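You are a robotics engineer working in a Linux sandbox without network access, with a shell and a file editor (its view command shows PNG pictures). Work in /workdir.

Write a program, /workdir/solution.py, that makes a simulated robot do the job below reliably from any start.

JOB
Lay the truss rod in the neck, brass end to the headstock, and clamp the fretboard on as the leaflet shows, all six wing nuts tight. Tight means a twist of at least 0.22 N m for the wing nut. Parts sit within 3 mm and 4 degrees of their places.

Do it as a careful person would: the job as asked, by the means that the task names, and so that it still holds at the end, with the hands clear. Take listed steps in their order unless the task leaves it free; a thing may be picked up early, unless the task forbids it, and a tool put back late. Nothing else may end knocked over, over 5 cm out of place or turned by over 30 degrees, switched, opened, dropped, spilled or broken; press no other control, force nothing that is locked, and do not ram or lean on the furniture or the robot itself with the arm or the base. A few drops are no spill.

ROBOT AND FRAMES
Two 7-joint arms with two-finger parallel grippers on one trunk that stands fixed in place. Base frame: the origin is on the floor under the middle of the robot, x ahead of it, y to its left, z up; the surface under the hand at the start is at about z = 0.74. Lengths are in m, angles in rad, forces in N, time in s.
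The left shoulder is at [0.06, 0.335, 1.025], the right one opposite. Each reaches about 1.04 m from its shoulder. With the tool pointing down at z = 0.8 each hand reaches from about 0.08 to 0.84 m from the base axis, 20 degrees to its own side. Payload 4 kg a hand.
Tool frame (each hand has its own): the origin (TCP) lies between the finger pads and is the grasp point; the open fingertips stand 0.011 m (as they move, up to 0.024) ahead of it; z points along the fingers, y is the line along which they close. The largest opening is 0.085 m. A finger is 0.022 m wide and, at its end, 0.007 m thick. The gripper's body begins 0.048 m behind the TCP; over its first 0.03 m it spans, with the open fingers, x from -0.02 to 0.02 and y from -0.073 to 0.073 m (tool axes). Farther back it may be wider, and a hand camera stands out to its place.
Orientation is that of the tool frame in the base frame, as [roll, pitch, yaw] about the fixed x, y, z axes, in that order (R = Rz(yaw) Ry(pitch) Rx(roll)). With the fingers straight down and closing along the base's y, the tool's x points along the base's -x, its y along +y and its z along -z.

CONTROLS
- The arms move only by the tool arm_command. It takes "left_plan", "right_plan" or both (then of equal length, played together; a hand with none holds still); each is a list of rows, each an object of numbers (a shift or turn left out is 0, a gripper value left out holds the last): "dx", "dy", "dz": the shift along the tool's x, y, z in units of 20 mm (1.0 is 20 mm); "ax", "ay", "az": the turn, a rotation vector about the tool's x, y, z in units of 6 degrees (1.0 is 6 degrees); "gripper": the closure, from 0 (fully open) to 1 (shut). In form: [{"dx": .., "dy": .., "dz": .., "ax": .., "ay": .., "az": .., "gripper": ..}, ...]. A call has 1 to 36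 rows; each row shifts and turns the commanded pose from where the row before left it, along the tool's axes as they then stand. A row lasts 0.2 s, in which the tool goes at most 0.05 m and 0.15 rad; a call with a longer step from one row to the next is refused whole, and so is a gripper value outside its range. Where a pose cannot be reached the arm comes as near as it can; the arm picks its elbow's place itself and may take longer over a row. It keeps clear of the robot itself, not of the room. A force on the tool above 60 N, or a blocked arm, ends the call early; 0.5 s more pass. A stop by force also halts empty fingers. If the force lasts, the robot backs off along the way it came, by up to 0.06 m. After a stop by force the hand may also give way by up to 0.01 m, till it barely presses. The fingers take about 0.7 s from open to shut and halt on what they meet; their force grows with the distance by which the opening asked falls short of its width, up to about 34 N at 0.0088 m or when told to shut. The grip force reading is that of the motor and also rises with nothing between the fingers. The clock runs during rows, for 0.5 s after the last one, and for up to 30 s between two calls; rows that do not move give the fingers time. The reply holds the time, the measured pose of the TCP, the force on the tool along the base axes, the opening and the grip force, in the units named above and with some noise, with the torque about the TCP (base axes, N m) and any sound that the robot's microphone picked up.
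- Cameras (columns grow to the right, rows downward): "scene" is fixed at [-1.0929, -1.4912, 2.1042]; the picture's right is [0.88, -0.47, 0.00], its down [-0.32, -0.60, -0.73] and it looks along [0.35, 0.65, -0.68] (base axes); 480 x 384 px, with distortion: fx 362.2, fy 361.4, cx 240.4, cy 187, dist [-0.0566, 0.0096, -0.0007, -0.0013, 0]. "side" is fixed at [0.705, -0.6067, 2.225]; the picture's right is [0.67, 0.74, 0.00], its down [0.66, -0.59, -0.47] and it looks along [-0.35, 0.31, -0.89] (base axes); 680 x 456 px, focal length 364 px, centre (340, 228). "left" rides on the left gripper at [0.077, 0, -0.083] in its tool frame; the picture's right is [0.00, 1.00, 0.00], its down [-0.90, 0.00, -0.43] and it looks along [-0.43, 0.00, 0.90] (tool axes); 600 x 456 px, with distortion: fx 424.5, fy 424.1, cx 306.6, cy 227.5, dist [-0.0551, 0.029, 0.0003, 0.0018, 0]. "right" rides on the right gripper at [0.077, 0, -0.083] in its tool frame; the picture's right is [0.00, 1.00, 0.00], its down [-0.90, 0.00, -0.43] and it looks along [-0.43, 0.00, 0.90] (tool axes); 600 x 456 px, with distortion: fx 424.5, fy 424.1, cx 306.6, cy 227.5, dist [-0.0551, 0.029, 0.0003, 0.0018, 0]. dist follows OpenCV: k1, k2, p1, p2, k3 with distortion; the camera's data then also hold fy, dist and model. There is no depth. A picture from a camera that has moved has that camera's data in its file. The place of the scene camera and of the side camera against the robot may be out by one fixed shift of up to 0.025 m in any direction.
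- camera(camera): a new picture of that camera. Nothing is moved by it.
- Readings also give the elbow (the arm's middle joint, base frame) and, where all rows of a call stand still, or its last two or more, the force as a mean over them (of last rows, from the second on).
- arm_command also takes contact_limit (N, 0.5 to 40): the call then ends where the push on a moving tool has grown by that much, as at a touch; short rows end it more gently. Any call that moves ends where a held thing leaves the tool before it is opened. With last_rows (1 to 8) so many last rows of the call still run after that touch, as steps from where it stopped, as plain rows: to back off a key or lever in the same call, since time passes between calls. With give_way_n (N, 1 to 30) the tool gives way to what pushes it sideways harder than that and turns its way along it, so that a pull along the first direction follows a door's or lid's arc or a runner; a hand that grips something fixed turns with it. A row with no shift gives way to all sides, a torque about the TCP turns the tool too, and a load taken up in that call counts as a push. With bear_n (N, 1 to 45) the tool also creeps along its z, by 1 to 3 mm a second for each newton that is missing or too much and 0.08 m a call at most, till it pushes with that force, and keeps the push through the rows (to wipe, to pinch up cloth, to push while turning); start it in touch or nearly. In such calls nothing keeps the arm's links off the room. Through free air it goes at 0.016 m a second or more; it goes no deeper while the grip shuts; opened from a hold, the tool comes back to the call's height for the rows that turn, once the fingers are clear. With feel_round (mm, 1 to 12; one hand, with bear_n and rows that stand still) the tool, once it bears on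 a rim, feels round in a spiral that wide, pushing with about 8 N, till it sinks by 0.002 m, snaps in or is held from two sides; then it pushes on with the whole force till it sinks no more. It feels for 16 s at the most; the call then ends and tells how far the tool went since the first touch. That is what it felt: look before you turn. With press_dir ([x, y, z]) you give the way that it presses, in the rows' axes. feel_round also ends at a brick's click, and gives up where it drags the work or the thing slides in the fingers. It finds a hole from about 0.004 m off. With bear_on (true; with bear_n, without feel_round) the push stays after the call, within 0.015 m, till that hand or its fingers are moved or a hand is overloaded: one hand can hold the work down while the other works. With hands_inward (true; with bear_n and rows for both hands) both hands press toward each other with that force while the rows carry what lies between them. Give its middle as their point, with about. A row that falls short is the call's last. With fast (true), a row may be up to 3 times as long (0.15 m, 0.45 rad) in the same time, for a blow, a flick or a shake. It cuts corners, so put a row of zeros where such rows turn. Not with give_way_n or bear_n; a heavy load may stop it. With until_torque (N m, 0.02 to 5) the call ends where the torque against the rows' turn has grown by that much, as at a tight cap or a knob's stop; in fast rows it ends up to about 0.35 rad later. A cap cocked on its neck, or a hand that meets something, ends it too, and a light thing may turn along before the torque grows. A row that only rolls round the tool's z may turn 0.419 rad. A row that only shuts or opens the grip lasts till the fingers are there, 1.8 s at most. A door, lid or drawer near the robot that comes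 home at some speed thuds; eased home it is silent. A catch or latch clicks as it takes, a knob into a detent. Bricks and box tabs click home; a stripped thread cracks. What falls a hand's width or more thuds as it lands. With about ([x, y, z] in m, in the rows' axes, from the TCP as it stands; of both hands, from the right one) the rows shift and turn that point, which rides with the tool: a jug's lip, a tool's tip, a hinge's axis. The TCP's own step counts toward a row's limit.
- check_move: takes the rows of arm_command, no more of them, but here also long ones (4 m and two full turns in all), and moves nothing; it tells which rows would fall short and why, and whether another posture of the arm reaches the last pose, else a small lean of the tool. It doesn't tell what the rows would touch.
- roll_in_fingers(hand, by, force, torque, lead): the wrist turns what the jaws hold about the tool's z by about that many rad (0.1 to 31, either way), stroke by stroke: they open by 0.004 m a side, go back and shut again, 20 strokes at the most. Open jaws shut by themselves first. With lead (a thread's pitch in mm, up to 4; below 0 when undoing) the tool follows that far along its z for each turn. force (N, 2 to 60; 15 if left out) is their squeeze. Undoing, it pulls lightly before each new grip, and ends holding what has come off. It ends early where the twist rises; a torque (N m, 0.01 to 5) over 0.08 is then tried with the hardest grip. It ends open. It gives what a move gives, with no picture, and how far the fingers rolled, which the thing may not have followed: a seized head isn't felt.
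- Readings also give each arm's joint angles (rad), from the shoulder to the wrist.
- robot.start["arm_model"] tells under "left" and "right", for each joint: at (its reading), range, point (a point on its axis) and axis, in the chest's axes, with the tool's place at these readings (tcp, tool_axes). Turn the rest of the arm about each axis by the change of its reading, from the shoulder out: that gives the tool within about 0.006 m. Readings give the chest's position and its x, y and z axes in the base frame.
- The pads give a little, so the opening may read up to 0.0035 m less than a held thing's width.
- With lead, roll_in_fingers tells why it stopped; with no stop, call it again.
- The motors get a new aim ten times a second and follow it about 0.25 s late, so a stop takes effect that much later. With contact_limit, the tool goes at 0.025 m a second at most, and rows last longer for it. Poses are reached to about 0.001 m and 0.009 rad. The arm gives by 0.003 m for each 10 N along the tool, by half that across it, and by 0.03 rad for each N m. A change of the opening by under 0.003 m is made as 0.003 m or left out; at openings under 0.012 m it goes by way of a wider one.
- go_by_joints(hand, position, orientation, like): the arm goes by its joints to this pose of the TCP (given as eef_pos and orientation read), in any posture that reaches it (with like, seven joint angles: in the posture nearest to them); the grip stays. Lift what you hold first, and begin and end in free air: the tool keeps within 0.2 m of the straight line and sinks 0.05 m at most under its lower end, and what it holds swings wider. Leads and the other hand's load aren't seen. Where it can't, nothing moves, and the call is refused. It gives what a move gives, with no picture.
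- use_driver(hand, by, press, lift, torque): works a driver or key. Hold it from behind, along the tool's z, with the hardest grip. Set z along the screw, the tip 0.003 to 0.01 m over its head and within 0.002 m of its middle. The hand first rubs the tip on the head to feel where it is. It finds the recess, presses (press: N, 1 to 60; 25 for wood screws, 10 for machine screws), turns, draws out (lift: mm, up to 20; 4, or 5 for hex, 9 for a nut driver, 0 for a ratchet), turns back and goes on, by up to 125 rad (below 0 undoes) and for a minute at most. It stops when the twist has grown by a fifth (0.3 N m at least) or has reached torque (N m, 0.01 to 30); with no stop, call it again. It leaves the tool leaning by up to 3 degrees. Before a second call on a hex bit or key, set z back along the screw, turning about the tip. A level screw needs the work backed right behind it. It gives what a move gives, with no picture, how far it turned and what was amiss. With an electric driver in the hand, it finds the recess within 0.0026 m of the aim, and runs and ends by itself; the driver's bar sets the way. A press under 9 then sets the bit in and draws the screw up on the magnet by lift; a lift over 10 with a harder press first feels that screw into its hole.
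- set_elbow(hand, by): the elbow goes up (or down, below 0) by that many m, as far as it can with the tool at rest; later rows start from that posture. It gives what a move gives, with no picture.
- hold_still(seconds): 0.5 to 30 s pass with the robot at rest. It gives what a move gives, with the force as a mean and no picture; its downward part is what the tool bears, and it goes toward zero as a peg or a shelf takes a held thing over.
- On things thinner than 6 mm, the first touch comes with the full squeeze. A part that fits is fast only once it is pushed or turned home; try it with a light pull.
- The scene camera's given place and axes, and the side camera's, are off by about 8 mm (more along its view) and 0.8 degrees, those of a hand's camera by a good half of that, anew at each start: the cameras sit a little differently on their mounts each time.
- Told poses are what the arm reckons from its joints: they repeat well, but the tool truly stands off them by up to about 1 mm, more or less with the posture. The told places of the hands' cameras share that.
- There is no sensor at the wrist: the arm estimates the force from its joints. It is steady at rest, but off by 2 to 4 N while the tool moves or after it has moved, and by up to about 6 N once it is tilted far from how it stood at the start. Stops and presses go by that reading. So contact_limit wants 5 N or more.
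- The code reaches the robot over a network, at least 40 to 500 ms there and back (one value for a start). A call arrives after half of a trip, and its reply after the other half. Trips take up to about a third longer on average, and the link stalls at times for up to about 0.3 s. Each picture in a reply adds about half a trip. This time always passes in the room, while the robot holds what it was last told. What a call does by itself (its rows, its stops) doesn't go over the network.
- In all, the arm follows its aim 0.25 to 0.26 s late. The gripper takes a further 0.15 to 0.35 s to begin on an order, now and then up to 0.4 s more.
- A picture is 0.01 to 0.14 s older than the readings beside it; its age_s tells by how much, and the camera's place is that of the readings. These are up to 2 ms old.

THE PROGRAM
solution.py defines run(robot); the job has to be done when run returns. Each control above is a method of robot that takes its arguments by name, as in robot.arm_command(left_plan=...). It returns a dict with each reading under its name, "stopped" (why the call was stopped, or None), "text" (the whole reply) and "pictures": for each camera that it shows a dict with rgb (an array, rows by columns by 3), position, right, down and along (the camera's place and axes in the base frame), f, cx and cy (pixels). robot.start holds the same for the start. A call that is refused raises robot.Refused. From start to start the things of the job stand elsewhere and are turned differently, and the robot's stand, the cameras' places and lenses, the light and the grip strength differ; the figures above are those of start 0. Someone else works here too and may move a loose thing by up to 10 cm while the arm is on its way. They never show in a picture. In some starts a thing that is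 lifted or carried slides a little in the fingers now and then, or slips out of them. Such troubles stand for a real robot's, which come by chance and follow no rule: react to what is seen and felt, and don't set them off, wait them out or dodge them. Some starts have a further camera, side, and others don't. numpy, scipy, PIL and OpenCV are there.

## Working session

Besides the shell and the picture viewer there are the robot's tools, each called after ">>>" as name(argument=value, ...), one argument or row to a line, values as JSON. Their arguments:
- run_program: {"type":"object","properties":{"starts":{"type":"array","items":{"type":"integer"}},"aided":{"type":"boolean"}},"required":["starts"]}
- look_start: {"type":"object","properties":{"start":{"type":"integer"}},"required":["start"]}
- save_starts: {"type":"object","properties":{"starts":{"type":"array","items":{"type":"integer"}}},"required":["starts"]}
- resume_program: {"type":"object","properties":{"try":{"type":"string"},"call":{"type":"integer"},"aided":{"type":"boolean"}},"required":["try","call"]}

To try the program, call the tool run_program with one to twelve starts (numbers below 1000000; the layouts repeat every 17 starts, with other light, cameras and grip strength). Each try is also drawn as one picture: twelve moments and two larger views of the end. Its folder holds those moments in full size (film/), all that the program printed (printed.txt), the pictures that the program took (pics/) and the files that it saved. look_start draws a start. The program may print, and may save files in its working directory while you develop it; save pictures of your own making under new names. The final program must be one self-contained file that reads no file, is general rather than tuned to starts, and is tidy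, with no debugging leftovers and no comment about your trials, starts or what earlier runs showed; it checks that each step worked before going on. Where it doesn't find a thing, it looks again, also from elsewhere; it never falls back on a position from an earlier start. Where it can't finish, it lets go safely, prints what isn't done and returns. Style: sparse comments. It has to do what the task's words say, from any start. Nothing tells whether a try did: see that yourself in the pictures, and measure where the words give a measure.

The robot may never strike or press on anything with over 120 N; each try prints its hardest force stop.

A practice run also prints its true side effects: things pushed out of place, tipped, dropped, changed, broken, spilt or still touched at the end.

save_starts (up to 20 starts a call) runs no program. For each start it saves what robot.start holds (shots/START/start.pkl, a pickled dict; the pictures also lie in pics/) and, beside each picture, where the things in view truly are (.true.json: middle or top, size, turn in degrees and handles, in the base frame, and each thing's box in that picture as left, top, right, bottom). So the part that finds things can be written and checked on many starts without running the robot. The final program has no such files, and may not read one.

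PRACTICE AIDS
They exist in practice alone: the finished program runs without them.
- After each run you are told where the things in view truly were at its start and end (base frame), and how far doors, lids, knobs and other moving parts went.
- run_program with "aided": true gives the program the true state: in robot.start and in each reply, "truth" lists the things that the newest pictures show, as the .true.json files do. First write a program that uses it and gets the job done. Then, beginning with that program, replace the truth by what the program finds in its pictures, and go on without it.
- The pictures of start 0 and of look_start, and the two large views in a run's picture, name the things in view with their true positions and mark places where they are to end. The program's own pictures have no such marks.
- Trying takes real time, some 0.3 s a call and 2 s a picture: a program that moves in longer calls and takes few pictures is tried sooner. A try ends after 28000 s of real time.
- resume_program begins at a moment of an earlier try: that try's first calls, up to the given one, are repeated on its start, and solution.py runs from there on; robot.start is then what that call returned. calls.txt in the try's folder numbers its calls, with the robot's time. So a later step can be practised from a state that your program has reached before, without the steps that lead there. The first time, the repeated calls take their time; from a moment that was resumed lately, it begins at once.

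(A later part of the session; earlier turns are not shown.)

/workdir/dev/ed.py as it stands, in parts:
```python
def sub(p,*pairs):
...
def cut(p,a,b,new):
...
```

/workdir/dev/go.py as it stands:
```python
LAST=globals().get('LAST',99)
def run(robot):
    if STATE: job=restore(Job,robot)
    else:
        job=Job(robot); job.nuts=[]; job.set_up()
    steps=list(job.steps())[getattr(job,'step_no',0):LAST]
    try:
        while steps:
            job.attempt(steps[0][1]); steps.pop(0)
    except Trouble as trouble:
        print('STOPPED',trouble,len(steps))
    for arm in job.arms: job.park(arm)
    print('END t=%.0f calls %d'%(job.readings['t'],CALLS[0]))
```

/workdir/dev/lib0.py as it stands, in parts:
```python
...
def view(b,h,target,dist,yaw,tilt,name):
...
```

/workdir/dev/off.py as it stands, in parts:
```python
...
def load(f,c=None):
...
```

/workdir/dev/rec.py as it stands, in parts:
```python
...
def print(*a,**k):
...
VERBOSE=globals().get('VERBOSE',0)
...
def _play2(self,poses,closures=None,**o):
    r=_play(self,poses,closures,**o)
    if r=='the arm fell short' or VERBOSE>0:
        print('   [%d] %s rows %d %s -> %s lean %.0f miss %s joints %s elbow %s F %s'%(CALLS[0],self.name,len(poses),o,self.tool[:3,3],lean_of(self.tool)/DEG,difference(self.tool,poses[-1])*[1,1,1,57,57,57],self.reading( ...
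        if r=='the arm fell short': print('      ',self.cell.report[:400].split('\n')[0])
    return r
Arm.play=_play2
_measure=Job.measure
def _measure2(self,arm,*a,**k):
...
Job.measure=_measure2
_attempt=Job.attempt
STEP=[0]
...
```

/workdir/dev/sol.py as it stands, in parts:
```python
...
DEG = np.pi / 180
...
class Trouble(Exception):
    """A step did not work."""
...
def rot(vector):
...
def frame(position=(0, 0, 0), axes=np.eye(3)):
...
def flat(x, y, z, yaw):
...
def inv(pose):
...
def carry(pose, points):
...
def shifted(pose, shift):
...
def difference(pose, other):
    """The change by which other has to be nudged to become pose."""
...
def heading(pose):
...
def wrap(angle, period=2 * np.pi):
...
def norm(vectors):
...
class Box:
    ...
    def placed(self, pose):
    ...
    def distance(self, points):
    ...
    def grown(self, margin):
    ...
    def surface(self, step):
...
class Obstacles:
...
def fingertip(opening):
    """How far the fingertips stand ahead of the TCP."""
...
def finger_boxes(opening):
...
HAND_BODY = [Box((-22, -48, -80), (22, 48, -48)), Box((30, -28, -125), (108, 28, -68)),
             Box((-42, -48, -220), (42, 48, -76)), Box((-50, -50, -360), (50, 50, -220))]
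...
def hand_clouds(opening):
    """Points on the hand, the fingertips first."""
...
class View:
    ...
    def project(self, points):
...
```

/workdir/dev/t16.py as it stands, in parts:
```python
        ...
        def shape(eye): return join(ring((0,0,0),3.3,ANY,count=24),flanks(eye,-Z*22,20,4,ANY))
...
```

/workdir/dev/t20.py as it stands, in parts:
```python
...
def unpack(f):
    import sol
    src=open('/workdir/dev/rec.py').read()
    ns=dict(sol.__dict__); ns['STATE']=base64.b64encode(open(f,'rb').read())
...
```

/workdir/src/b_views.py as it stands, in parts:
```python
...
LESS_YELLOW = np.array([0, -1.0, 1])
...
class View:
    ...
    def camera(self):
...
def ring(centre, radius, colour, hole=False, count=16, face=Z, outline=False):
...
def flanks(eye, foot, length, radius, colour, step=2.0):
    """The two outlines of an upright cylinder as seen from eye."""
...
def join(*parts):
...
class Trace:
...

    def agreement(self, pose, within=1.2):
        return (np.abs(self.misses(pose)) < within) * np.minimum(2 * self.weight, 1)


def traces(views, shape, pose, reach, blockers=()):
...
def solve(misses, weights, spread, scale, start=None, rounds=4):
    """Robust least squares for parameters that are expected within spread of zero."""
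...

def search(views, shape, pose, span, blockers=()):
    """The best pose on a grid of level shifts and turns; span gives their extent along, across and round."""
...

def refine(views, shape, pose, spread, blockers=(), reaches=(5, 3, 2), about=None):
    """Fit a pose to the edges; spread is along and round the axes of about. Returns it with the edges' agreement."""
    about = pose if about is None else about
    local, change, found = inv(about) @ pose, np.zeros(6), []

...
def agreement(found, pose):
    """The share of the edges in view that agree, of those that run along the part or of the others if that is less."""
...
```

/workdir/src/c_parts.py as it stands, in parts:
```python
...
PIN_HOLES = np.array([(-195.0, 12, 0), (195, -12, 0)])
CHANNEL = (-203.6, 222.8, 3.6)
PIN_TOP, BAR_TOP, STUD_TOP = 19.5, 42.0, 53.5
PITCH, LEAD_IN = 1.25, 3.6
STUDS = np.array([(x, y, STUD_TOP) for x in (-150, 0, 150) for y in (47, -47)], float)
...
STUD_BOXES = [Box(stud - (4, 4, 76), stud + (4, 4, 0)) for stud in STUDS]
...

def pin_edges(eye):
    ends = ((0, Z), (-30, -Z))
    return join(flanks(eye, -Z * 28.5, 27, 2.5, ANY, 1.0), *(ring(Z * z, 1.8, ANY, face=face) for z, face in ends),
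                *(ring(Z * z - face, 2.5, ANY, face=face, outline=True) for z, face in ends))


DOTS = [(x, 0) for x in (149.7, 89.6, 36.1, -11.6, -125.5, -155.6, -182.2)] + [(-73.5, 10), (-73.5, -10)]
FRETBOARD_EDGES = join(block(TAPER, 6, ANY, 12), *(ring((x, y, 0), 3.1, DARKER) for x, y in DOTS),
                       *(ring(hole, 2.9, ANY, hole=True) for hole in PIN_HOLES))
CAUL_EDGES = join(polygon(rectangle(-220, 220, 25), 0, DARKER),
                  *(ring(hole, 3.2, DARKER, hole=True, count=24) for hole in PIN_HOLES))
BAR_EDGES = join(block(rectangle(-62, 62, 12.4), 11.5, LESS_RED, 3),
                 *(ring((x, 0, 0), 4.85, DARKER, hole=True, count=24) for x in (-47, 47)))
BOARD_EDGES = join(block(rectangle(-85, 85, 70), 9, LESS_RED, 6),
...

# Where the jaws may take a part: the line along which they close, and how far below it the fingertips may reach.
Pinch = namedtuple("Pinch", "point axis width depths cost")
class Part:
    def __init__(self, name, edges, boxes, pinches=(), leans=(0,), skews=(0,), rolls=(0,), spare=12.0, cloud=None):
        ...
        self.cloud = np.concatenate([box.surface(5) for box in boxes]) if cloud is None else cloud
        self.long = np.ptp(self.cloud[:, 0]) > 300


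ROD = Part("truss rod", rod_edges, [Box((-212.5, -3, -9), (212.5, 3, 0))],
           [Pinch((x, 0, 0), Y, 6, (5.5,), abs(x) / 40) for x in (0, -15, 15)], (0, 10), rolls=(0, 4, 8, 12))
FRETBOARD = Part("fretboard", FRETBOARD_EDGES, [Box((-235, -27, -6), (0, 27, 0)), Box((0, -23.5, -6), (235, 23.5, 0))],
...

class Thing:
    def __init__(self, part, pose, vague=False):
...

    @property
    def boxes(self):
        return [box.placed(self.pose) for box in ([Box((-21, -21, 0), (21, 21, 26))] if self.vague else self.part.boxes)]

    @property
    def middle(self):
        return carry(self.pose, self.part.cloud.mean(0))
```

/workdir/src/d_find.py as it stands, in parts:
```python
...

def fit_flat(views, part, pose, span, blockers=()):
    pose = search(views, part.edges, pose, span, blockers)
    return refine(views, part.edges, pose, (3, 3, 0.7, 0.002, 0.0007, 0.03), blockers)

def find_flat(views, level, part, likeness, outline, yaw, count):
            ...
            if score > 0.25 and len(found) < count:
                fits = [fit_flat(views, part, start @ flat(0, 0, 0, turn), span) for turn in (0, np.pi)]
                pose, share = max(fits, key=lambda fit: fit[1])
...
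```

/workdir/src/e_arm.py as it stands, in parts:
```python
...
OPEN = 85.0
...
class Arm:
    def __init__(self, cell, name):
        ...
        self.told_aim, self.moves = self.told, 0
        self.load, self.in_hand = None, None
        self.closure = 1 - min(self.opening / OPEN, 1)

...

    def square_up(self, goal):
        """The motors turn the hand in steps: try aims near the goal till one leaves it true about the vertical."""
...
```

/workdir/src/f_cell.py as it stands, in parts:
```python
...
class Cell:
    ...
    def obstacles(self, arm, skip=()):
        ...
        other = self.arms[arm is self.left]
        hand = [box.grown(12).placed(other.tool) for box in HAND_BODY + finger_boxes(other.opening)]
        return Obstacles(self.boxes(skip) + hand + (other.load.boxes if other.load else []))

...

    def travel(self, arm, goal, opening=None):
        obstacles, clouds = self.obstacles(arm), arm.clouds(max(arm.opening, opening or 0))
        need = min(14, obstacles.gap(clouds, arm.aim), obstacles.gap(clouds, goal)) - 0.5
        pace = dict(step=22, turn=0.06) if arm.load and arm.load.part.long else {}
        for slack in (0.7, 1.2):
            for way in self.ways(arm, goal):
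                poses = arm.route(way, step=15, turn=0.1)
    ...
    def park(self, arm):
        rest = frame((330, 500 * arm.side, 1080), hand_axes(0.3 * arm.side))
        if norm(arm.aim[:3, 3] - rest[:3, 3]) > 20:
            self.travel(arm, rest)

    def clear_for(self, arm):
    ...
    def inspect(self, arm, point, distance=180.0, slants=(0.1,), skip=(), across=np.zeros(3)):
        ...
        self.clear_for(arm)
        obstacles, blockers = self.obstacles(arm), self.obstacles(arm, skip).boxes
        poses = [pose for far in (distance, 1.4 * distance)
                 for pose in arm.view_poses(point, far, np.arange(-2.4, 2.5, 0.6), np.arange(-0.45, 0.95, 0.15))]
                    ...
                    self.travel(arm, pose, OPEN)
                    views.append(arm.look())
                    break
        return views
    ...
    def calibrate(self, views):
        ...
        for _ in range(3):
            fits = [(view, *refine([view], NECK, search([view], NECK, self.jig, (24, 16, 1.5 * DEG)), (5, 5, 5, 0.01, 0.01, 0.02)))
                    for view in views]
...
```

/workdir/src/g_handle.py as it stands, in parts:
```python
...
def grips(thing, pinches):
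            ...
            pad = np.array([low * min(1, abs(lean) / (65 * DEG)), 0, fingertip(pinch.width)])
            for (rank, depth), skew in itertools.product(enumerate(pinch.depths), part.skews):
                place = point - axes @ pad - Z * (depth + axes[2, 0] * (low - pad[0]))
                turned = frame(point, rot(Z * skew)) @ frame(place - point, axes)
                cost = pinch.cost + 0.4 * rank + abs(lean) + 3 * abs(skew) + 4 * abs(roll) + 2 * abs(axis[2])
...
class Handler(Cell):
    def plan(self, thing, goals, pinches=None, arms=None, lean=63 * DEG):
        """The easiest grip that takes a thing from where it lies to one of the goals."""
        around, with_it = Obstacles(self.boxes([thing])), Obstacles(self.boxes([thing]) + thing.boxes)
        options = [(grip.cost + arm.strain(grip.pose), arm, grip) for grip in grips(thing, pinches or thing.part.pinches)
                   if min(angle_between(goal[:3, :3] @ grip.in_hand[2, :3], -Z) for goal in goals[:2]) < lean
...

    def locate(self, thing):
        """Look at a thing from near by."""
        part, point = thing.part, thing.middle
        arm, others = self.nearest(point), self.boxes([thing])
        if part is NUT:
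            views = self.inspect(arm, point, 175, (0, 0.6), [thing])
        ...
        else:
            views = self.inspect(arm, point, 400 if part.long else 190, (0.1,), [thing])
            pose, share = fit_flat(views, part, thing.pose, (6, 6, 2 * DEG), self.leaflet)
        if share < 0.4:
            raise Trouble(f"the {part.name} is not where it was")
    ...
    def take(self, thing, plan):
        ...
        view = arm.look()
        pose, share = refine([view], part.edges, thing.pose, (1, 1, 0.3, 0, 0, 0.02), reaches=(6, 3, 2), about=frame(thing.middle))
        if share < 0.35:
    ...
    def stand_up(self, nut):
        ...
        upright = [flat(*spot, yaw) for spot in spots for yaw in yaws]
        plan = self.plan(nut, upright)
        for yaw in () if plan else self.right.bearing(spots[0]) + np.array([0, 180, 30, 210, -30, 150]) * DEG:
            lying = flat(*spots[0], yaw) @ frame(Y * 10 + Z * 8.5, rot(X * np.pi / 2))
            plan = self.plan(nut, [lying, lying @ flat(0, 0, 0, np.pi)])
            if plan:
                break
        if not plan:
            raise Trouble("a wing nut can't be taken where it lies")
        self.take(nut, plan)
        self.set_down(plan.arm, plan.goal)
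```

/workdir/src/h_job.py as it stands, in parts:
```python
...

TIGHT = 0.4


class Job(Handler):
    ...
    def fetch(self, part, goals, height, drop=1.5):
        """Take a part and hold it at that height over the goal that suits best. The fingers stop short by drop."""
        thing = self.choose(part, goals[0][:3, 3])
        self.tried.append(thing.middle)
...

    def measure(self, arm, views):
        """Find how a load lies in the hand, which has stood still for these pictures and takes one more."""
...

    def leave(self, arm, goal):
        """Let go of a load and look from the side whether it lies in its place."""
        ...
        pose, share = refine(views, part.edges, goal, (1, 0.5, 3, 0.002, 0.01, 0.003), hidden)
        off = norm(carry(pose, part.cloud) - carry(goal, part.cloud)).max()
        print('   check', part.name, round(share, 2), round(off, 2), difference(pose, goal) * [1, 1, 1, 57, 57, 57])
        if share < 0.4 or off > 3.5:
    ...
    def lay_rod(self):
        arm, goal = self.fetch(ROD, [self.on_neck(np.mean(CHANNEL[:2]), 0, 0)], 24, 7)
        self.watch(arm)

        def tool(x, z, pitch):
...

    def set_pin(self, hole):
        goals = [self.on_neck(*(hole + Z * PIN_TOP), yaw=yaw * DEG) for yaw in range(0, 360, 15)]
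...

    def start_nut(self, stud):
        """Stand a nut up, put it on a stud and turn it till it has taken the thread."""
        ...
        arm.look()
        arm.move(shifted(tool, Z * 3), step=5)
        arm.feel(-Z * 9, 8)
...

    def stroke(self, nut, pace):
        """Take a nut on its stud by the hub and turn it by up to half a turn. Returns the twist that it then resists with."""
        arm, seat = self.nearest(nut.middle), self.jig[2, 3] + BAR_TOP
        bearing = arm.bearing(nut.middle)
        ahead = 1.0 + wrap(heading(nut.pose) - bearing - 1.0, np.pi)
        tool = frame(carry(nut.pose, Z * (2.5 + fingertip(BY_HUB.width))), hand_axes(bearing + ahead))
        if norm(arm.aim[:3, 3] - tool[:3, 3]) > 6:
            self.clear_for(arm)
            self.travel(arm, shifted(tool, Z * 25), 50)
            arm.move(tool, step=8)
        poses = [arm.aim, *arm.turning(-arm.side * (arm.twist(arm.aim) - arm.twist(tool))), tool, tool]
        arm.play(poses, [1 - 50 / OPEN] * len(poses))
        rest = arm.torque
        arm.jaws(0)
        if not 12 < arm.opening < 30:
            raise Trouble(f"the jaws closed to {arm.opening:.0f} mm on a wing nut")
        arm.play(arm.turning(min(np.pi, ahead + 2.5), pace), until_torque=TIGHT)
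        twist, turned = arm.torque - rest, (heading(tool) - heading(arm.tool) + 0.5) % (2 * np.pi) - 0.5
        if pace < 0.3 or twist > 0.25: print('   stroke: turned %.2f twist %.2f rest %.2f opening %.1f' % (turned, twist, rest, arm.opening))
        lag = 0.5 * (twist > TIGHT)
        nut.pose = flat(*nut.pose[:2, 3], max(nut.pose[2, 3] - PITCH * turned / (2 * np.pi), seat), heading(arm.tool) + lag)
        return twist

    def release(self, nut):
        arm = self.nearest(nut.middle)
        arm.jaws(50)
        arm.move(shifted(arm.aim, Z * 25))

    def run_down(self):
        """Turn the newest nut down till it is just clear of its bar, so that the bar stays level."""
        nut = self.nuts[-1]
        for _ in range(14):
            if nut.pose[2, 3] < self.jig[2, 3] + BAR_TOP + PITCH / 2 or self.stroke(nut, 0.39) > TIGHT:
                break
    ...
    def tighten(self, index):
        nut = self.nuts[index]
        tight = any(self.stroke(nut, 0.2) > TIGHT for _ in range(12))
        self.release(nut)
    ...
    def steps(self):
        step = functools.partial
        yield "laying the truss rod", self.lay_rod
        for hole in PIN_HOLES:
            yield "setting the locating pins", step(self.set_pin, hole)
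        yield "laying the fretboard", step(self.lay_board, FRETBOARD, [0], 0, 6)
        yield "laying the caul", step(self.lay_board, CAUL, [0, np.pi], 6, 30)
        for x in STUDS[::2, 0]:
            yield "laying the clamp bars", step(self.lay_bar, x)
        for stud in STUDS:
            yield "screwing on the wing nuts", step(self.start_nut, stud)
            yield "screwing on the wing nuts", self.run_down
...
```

```bash
cd /workdir
python3 - <<'E'
import sys; sys.path.insert(0,'/workdir/dev')
from ed import *
cut('src/b_views.py',"def search(","def refine(",'''def moved(pose, change, about):
    """The pose shifted along and turned round the axes of about."""
    return about @ frame(change[:3], rot(change[3:])) @ inv(about) @ pose


def search(views, shape, pose, span, blockers=(), about=None):
    """The best pose on a grid of shifts and turns; span gives their extent along and round the axes of about."""
    about = pose if about is None else about
    pixel = min(norm(view.camera[:3, 3] - pose[:3, 3]) for view in views) / views[0].focal[0]
    found = traces(views, shape, pose, 4, blockers)
    if not found:
        return pose
    points = carry(inv(about) @ pose, np.concatenate([trace.points for trace in found]))
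    levers = np.r_[1, 1, 1, [norm(np.cross(axis, points)).max() + 1 for axis in (X, Y, Z)]]
    moves, extent = np.diag(1 / levers)[np.nonzero(span)], (span * levers)[np.nonzero(span)]
    step = max(1.5 * pixel, extent.max() / 10)
    grid = np.array(list(itertools.product(*(np.arange(-(e // step), e // step + 1) * step for e in extent))))
    score = np.zeros(len(grid))
    for trace in traces(views, shape, pose, min(norm(extent) / pixel + 2, 70), blockers):
        slopes = np.array([trace.travel(moved(pose, move, about)) for move in moves])
        seen = np.minimum(trace.strength / trace.level / 0.06, 1)
        seen = ndimage.gaussian_filter1d(ndimage.maximum_filter1d(seen, 1 + 2 * int(step / pixel), axis=1), 1.5, axis=1)
        index = np.clip(np.round(2 * (grid @ slopes - trace.offsets[0])), 0, seen.shape[1] - 1).astype(int)
        score += seen[np.arange(len(seen)), index].sum(1)
    return moved(pose, grid[np.argmax(score * (1 - 0.02 * norm(grid) / extent.max()))] @ moves, about)


''')
cut('src/b_views.py',"    local, change, found = inv(about)","def agreement(",'''    change, found = np.zeros(6), []
    for reach in reaches:
        found = traces(views, shape, moved(pose, change, about), reach, blockers)
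        if not found:
            return pose, 0.0
        change = solve(lambda c: np.concatenate([t.misses(moved(pose, c, about)) for t in found]),
                       np.concatenate([t.weight for t in found]), spread, reach / 4, change, 2)
    pose = moved(pose, change, about)
    return pose, agreement(found, pose)


''')
sub('src/d_find.py',"""def fit_flat(views, part, pose, span, blockers=()):
    pose = search(views, part.edges, pose, span, blockers)
""","""def fit_flat(views, part, pose, along, across, turn, blockers=()):
    pose = search(views, part.edges, pose, (along, across, 0, 0, 0, turn), blockers)
""","turn), span) for turn","turn), *span) for turn")
sub('src/f_cell.py',"(24, 16, 1.5 * DEG)), (5,","(24, 16, 0, 0, 0, 0.026)), (5,",
"""        rest = frame((330, 500 * arm.side, 1080), hand_axes(0.3 * arm.side))
        if norm(arm.aim[:3, 3] - rest[:3, 3]) > 20:
            self.travel(arm, rest)
""","""        rest = frame((430, 560 * arm.side, 990), hand_axes(0.5 * arm.side))
        if norm(arm.aim[:3, 3] - rest[:3, 3]) > 20:
            self.travel(arm, rest)
""",
"""    def travel(self, arm, goal, opening=None):
        obstacles""","""    def travel(self, arm, goal, opening=None):
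        if arm.wound_up and not (arm.load and arm.load.part.long):
            arm.move(arm.raised(straightened(shifted(arm.aim, Z * 40)), 900))
            arm.move(frame((430, 400 * arm.side, 1040), hand_axes(0.2 * arm.side)))
            arm.unwind()
        obstacles""",
"""        obstacles, blockers = self.obstacles(arm), self.obstacles(arm, skip).boxes
""","""        obstacles, other = self.obstacles(arm), self.arms[arm is self.left]
        blockers = self.boxes(skip) + [box for box in other.boxes if box.distance(point) > 15]
""",
"        hand = [box.grown(12).placed(other.tool) for box in HAND_BODY + finger_boxes(other.opening)]\n        return Obstacles(self.boxes(skip) + hand + (other",
"        return Obstacles(self.boxes(skip) + [box.grown(12) for box in other.boxes] + (other")
sub('src/e_arm.py','''    @property
    def torque(self):
        return self.reading("ft_torque")[2]
''','''    @property
    def boxes(self):
        return [box.placed(self.tool) for box in HAND_BODY + finger_boxes(self.opening)]

    @property
    def wound_up(self):
        """Whether the shoulder has swung round into a posture in which it soon meets its stop."""
        return abs(self.reading("joint angles")[0]) > 2.2
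''','''    def square_up(''','''    def unwind(self):
        self.cell.call("go_by_joints", hand=self.name, position=self.reading("eef_pos").tolist(),
                       orientation=self.reading("orientation").tolist(), like=self.posture)
        self.told_aim, self.moves = self.told, 0

    def square_up(''',"        self.load, self.in_hand = None, None\n","        self.load, self.in_hand, self.origin = None, None, None\n        self.posture = [*self.reading(\"joint angles\")[:6].tolist(), 0.0]\n")
cut('src/c_parts.py',"def pin_edges(","DOTS =",'''def pin_edges(eye):
    ends = ((0, Z), (-30, -Z))
    return join(flanks(eye, -Z * 28.5, 27, 2.5, LESS_YELLOW, 1.0),
                *(ring(Z * z - face * depth, radius, LESS_YELLOW, face=face, outline=True)
                  for z, face in ends for depth, radius in ((0, 1.8), (1, 2.5))))


''')
cut('src/c_parts.py',"# Where the jaws may","class Thing",'''# Where the jaws may take a part: the line along which they close, how far below it the fingertips may reach,
# and by how many degrees the hand may be turned against that line, for the jaws to pull the part straight.
Pinch = namedtuple("Pinch", "point axis width depths cost skews", defaults=(0, (0,)))


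def both_ways(degrees):
    return np.unique([degrees, np.negative(degrees)]) * DEG


class Part:
    def __init__(self, name, edges, boxes, pinches=(), leans=(0,), rolls=(0,), spare=12.0, cloud=None):
        self.name, self.edges, self.boxes, self.pinches, self.spare = name, edges, boxes, pinches, spare
        self.leans, self.rolls = both_ways(leans), both_ways(rolls)
        self.cloud = np.concatenate([box.surface(5) for box in boxes]) if cloud is None else cloud
        self.long = np.ptp(self.cloud[:, 0]) > 300


ROD = Part("truss rod", rod_edges, [Box((-212.5, -3, -9), (212.5, 3, 0))],
           [Pinch((x, 0, -4), Y, 6, (3.4,), abs(x) / 40) for x in (0, -15, 15)], (0, 10), (0, 4, 8, 12))
FRETBOARD = Part("fretboard", FRETBOARD_EDGES, [Box((-235, -27, -6), (0, 27, 0)), Box((0, -23.5, -6), (235, 23.5, 0))],
                 [Pinch((x, 0, -2), Y, 49.3 - 0.031 * x, (10, 7, 3), abs(x + 25) / 40) for x in (-25, 22)], (0, 10, 20), spare=10)
CAUL = Part("caul", CAUL_EDGES, [Box((-220, -25, -24), (220, 25, 0))],
            [Pinch((x, 0, -10), Y, 50, (12, 6)) for x in (-22, 22)], (0, 10, 20, 30), spare=10)
BAR = Part("clamp bar", BAR_EDGES, [Box((-62, -12.5, -12), (62, 12.5, 0))],
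           [Pinch((x, 0, -3), Y, 25, (7.3,), abs(x) / 40, (0, 15, 30, 45, 55)) for x in (0, -18, 18)], range(0, 51, 10), (0, 5))
PIN = Part("pin", pin_edges, [Box((-2.5, -2.5, -30), (2.5, 2.5, 0))],
           [Pinch((0, 0, -5), rot(Z * a * DEG) @ Y, 5, (10,)) for a in range(0, 180, 15)], (0, 8, 16, 24, 32))
BOARD = Part("nut board", BOARD_EDGES, [Box((-85, -70, -9), (85, 70, 0)), Box((-45, -60, 0), (45, -36, 12)),
                                        *(Box((x - 3, y - 3, 0), (x + 3, y + 3, 12)) for x in (-57.5, 0, 57.5) for y in (2, 46))])
BY_HUB = Pinch((0, 0, 7), Y, 17, (5.5,), 0, (0, 12))
BY_TIPS = Pinch((0, 0, 15), X, 39, (7.2, 5, 3))
BY_ENDS = Pinch((0, 0, 10), Z, 18, (7.2, 5, 3), 0, (0, 12))
NUT = Part("wing nut", NUT_EDGES, [Box((-7.5, -7.5, 0), (7.5, 7.5, 10)), Box((-19.5, -1.6, 9), (19.5, 1.6, 21)), Box((-14, -1.6, 3), (14, 1.6, 9))],
           [BY_HUB, BY_TIPS, BY_ENDS], (0, 10, 20, 30, 36, 45, 54), (0, 8), cloud=NUT_POINTS[::3])


''')
sub('src/g_handle.py',"enumerate(pinch.depths), part.skews):","enumerate(pinch.depths), both_ways(pinch.skews)):",
"""                turned = frame(""","""                touches = (point + np.outer((1, -1), axis) * pinch.width / 2 - place) @ axes
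                if np.abs(touches[:, 0]).max() > 9 or touches[:, 2].max() > pad[2] - 2:
                    continue
                turned = frame(""",
'''    def plan(self, thing, goals, pinches=None, arms=None, lean=63 * DEG):
        """The easiest grip that takes a thing from where it lies to one of the goals."""
        around, with_it = Obstacles(self.boxes([thing])), Obstacles(self.boxes([thing]) + thing.boxes)
''','''    def plan(self, thing, goals, pinches=None, arms=None, lean=63 * DEG, start=None):
        """The easiest grip that takes a thing from where it lies, or from start, to one of the goals."""
        others, thing = self.boxes([thing]), thing if start is None else Thing(thing.part, start)
        around, with_it = Obstacles(others), Obstacles(others + thing.boxes)
''',
"""            views = self.inspect(arm, point, 400 if part.long else 190, (0.1,), [thing])
            pose, share = fit_flat(views, part, thing.pose, (6, 6, 2 * DEG), self.leaflet)
""","""            views = self.inspect(arm, point, 400 if part.long else 190, (0.55, 0.55) if part is PIN else (0.1,), [thing, *self.loose(BOARD)])
            pose, share = fit_flat(views, part, thing.pose, 6, 6, 2 * DEG, self.cover(thing))
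""","        arm, others = self.nearest(point), self.boxes([thing])\n","        arm = self.nearest(point)\n",
"    def locate(self, thing):",'''    def cover(self, thing):
        """What may hide some of a thing."""
        return [box.grown(-1.5) for box in self.boxes([thing])[1:]]

    def locate(self, thing):''',
"0, 0, 0.02), reaches=(6, 3, 2), about=frame(thing.middle))","0, 0, 0.02), self.cover(thing), (6, 3, 2), frame(thing.middle))")
cut('src/g_handle.py',"        plan = self.plan(nut, upright)\n","        self.take(nut, plan)",'''        plan = self.plan(nut, upright)
        if not plan:
            lying = [flat(*spot, yaw) @ frame(Y * 10 + Z * 8.5, rot(X * np.pi / 2)) for spot in spots[:2] for yaw in yaws]
            later = [(plan.cost, k) for k, pose in enumerate(lying) for plan in [self.plan(nut, upright, [BY_TIPS], start=pose)] if plan]
            turned = frame(Z * 10, rot(Z * np.pi)) @ frame(-Z * 10)
            plan = next(filter(None, (self.plan(nut, [lying[k], lying[k] @ turned]) for _, k in sorted(later))), None)
        if not plan:
            raise Trouble("a wing nut can't be taken where it lies")
''')
cut('src/h_job.py',"    def measure(","    def leave(",'''    def measure(self, arm):
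        """Find how a load lies in the hand, with the other hand's camera as well. Returns how far it has slid."""
        thing, part, other = arm.load, arm.load.part, self.arms[arm is self.left]
        if part.long:
            end = carry(thing.pose, X * 190 * np.sign(-arm.side * thing.pose[1, 0]))
            views = self.inspect(other, end, 170, (0.75, 0), [thing])
        else:
            views = self.inspect(other, thing.middle, 200, (0.9,), [thing], arm.tool[:3, 0])
        views.append(arm.look())
        hidden = arm.boxes[len(HAND_BODY)::4] + [box.placed(self.jig) for box in STUD_BOXES]
        pads, turn = arm.tool @ frame(Z * (fingertip(arm.opening) - 4)), min(10 / norm(part.cloud).max(), 0.4)
        starts = (thing.pose, search(views, part.edges, thing.pose, (9, 0, 9, 0, turn, 0), hidden, pads))
        fits = [refine(views, part.edges, start, (2, 0.3, 2, 0.003, turn / 2, 0.004), hidden, about=pads) for start in starts]
        pose, share = fits[fits[1][1] > fits[0][1] + 0.05]
        slid = part.apart(pose, thing.pose)
        print('   measure', part.name, len(views), 'views', [round(f[1], 2) for f in fits], 'slid %.1f' % slid, difference(inv(pads) @ pose, inv(pads) @ thing.pose) * [1, 1, 1, 57, 57, 57])
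        if share < 0.35:
            raise Trouble(f"the {part.name} is not seen in the hand")
        if slid > 2 or part not in (PIN, NUT):
            thing.pose, arm.in_hand = pose, inv(arm.tool) @ pose
        return slid

    def put(self, part, goals, entry, drop=1.5):
        """Lower a part onto its pins or into its hole, which it meets at the height entry over its goal."""
        arm, goal = self.fetch(part, goals, entry + 10, drop)
        for _ in range(3):
            self.measure(arm)
            tool = goal @ inv(arm.in_hand)
            short = max(0, carry(goal, part.cloud)[:, 2].min() + 1 - carry(tool, hand_clouds(round(arm.opening))[0])[:, 2].min())
            arm.move(shifted(tool, Z * (entry + 3)), step=5)
            if part.long:
                arm.square_up(shifted(tool, Z * (entry + 3)))
            arm.feel(-Z * (entry + 4 - short), 8)
            for width in (2, 4, None):
                if arm.tool[2, 3] - tool[2, 3] < short + 0.25 * entry:
                    return self.leave(arm, goal)
                if width:
                    arm.feel_round(width)
            arm.move(shifted(tool, Z * (entry + 10)), step=5)
        raise Trouble(f"the {part.name} does not go down")

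''')
sub('src/h_job.py',"        off = norm(carry(pose, part.cloud) - carry(goal, part.cloud)).max()\n","        off = part.apart(pose, goal)\n",
"24, 7)\n        self.watch(arm)","24, 9)\n        self.measure(arm)","TIGHT = 0.4\n","# The jaws are pried open this far on a nut's hub once it resists with about 0.6 N m.\nPRIED = 18.5\n")
sub('src/c_parts.py',"        self.long = np.ptp(self.cloud[:, 0]) > 300\n","        self.long = np.ptp(self.cloud[:, 0]) > 300\n\n    def apart(self, pose, other):\n        return norm(carry(pose, self.cloud) - carry(other, self.cloud)).max()\n")
cut('src/h_job.py',"    def set_pin(","    def start_nut(","")
cut('src/h_job.py',"        arm.look()\n        arm.move(shifted(tool, Z * 3)","        arm.move(shifted(tool, Z * 3)",'''        if self.measure(arm) > 2.5:
            raise Trouble("a wing nut has slid in the fingers")
        tool = frame(top - axes @ arm.in_hand[:3, 3], axes)
''')
cut('src/h_job.py',"    def stroke(","    def release(",'''    def stroke(self, nut, pace):
        """Take a nut on its stud by the hub and turn it by up to half a turn. Returns whether it is tight."""
        arm, seat = self.nearest(nut.middle), self.jig[2, 3] + BAR_TOP
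        bearing = arm.bearing(nut.middle)
        ahead = 1.0 + wrap(heading(nut.pose) - bearing - 1.0, np.pi)
        tool = frame(carry(nut.pose, Z * (2.5 + fingertip(BY_HUB.width))), hand_axes(bearing + ahead))
        if norm(arm.aim[:3, 3] - tool[:3, 3]) > 6:
            self.clear_for(arm)
            self.travel(arm, shifted(tool, Z * 25), 50)
            arm.move(tool, step=8)
        poses = [arm.aim, *arm.turning(-arm.side * (arm.twist(arm.aim) - arm.twist(tool))), tool]
        arm.play([*poses, tool], [1 - 50 / OPEN] * len(poses) + [1])
        if not 12 < arm.opening < 30:
            raise Trouble(f"the jaws closed to {arm.opening:.0f} mm on a wing nut")

        def turned():
            return wrap(heading(tool) - heading(arm.tool) - 2) + 2

        room = min(np.pi, ahead + 2.4)
        if arm.opening < PRIED and arm.play(arm.turning(room, pace), until_torque=0.55):
            for _ in range(8):
                if arm.opening > PRIED or turned() > ahead + 2.5:
                    break
                arm.play(arm.turning(0.12))
        tight = arm.opening > PRIED
        nut.pose = flat(*nut.pose[:2, 3], max(nut.pose[2, 3] - PITCH * turned() / (2 * np.pi), seat), heading(arm.tool) + 0.55 * tight)
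        if pace < 0.3 or tight: print('   stroke: turned %.2f T %.2f opening %.1f height %.1f' % (turned(), arm.reading('ft_torque')[2], arm.opening, nut.pose[2, 3] - seat))
        return tight

''')
sub('src/h_job.py',"self.stroke(nut, 0.39) > TIGHT:","self.stroke(nut, 0.39):","self.stroke(nut, 0.2) > TIGHT for","self.stroke(nut, 0.2) for")
cut('src/h_job.py',"        for hole in PIN_HOLES:\n            yield","        for stud in STUDS:\n",'''        for hole in PIN_HOLES:
            yield "setting the locating pins", step(self.put, PIN, places(hole + Z * PIN_TOP, range(0, 360, 15)), 30 - PIN_TOP)
        yield "laying the fretboard", step(self.put, FRETBOARD, places(Z * 6, [0]), PIN_TOP, 8)
        yield "laying the caul", step(self.put, CAUL, places(Z * 30, [0, 180]), PIN_TOP - 6)
        for x in STUDS[::2, 0]:
            yield "laying the clamp bars", step(self.put, BAR, places((x, 0, BAR_TOP), [90, -90]), STUD_TOP - 30)
''')
sub('src/h_job.py',"        step = functools.partial\n","        step = functools.partial\n\n        def places(point, yaws):\n            return [flat(*point, yaw * DEG) for yaw in yaws]\n\n",
"        thing = self.choose(part, goals[0][:3, 3])","        goals = [self.jig @ goal for goal in goals]\n        thing = self.choose(part, goals[0][:3, 3])",
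"[self.on_neck(np.mean(CHANNEL[:2]), 0, 0)]","[frame(X * np.mean(CHANNEL[:2]))]")
cut('dev/rec.py',"_measure=Job.measure","_attempt=Job","")
sub('dev/rec.py',"    if r=='the arm fell short' or VERBOSE>0:","    if r=='the arm fell short' or VERBOSE>0 or self.wound_up:","    if r=='the arm fell short': print('      ',","    if r=='the arm fell short' and 0: print('      ',")
E
python3 dev/build.py rec.py go.py; cat > dev/t25.py <<'E'
import os; os.chdir('/workdir')
from off import *
from t20 import unpack
c=unpack('runs/029_start0/ck_08.pkl')
t0=time.time(); spots=c.free_spots(c.loose(NUT)[0],90); yaws=np.arange(0,360,30)*DEG; print(spots)
upright=[flat(*s,y) for s in spots for y in yaws]; nut=c.loose(NUT)[0]
for s in spots[:2]:
  for y in yaws:
    p=c.plan(nut,upright,[BY_TIPS],start=flat(*s,y)@frame(Y*10+Z*8.5,rot(X*np.pi/2)))
    print(round(y/DEG),p and (round(p.cost,1),p.arm.name,round(lean_of(p.grip.pose)/DEG)),end='; ')
  print()
print(time.time()-t0)
E
python3 dev/t25.py
```

```text
[array([377.1 , 100.  , 739.73]), array([337.1 ,   0.  , 739.73]), array([397.1 , 175.  , 739.73])]
0 (np.float64(2.4), 'right', 54); 30 (np.float64(2.3), 'right', 30); 60 None; 90 None; 120 None; 150 (np.float64(2.4), 'left', 30); 180 (np.float64(2.3), 'right', 30); 210 (np.float64(2.3), 'right', 30); 240 (np.float64(2.3), 'right', 36); 270 (np.float64(2.4), 'right', 30); 300 (np.float64(2.5), 'right', 30); 330 (np.float64(2.4), 'left', 54); 
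0 (np.float64(2.4), 'left', 30); 30 (np.float64(2.2), 'right', 36); 60 None; 90 (np.float64(2.8), 'right', 30); 120 (np.float64(2.2), 'right', 30); 150 (np.float64(2.2), 'right', 30); 180 (np.float64(2.2), 'right', 30); 210 (np.float64(2.2), 'right', 30); 240 (np.float64(2.2), 'right', 30); 270 None; 300 (np.float64(2.5), 'left', 30); 330 (np.float64(2.5), 'left', 30); 
2.5984840393066406
```

```bash
cd /workdir && cat > dev/t25.py <<'E'
import os; os.chdir('/workdir')
from off import *
for run,n in (('029_start1',85),('029_start6',70),('029_start6',85),('029_start2',68)):
    c,vs,d=load(f'runs/{run}/v{n:04d}.pkl'); pins=[p for k,p,f in d['things'] if k=='pin' and not f]
    b=[p for k,p,f in d['things'] if k=='nut board'][0]; cover=[x.placed(b).grown(-1.5) for x in BOARD.boxes]
    p=min(pins,key=lambda p:norm(vs[0].project(p[None,:3,3])[0]-(300,228)))
    pose,share=fit_flat(vs,PIN,p,6,6,2*DEG,cover); print(run,n,p[:3,3],pose[:3,3],share,fit_flat(vs,PIN,shifted(p,Y*20),6,6,2*DEG,cover)[1])
E
python3 dev/t25.py
```

```text
029_start1 85 [ 583.85 -279.71  781.13] [ 583.46 -279.61  781.03] 0.9615384615384616 0.015540744479692871
029_start6 70 [ 595.62 -235.16  780.3 ] [ 595.76 -235.43  780.23] 0.88 0.31338361813201715
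029_start6 85 [ 598.13 -291.1   780.32] [ 598.48 -291.31  780.32] 0.45 0.0
029_start2 68 [ 599.64 -292.07  780.36] [ 599.21 -291.31  780.3 ] 0.75 0.08259176808999955
```

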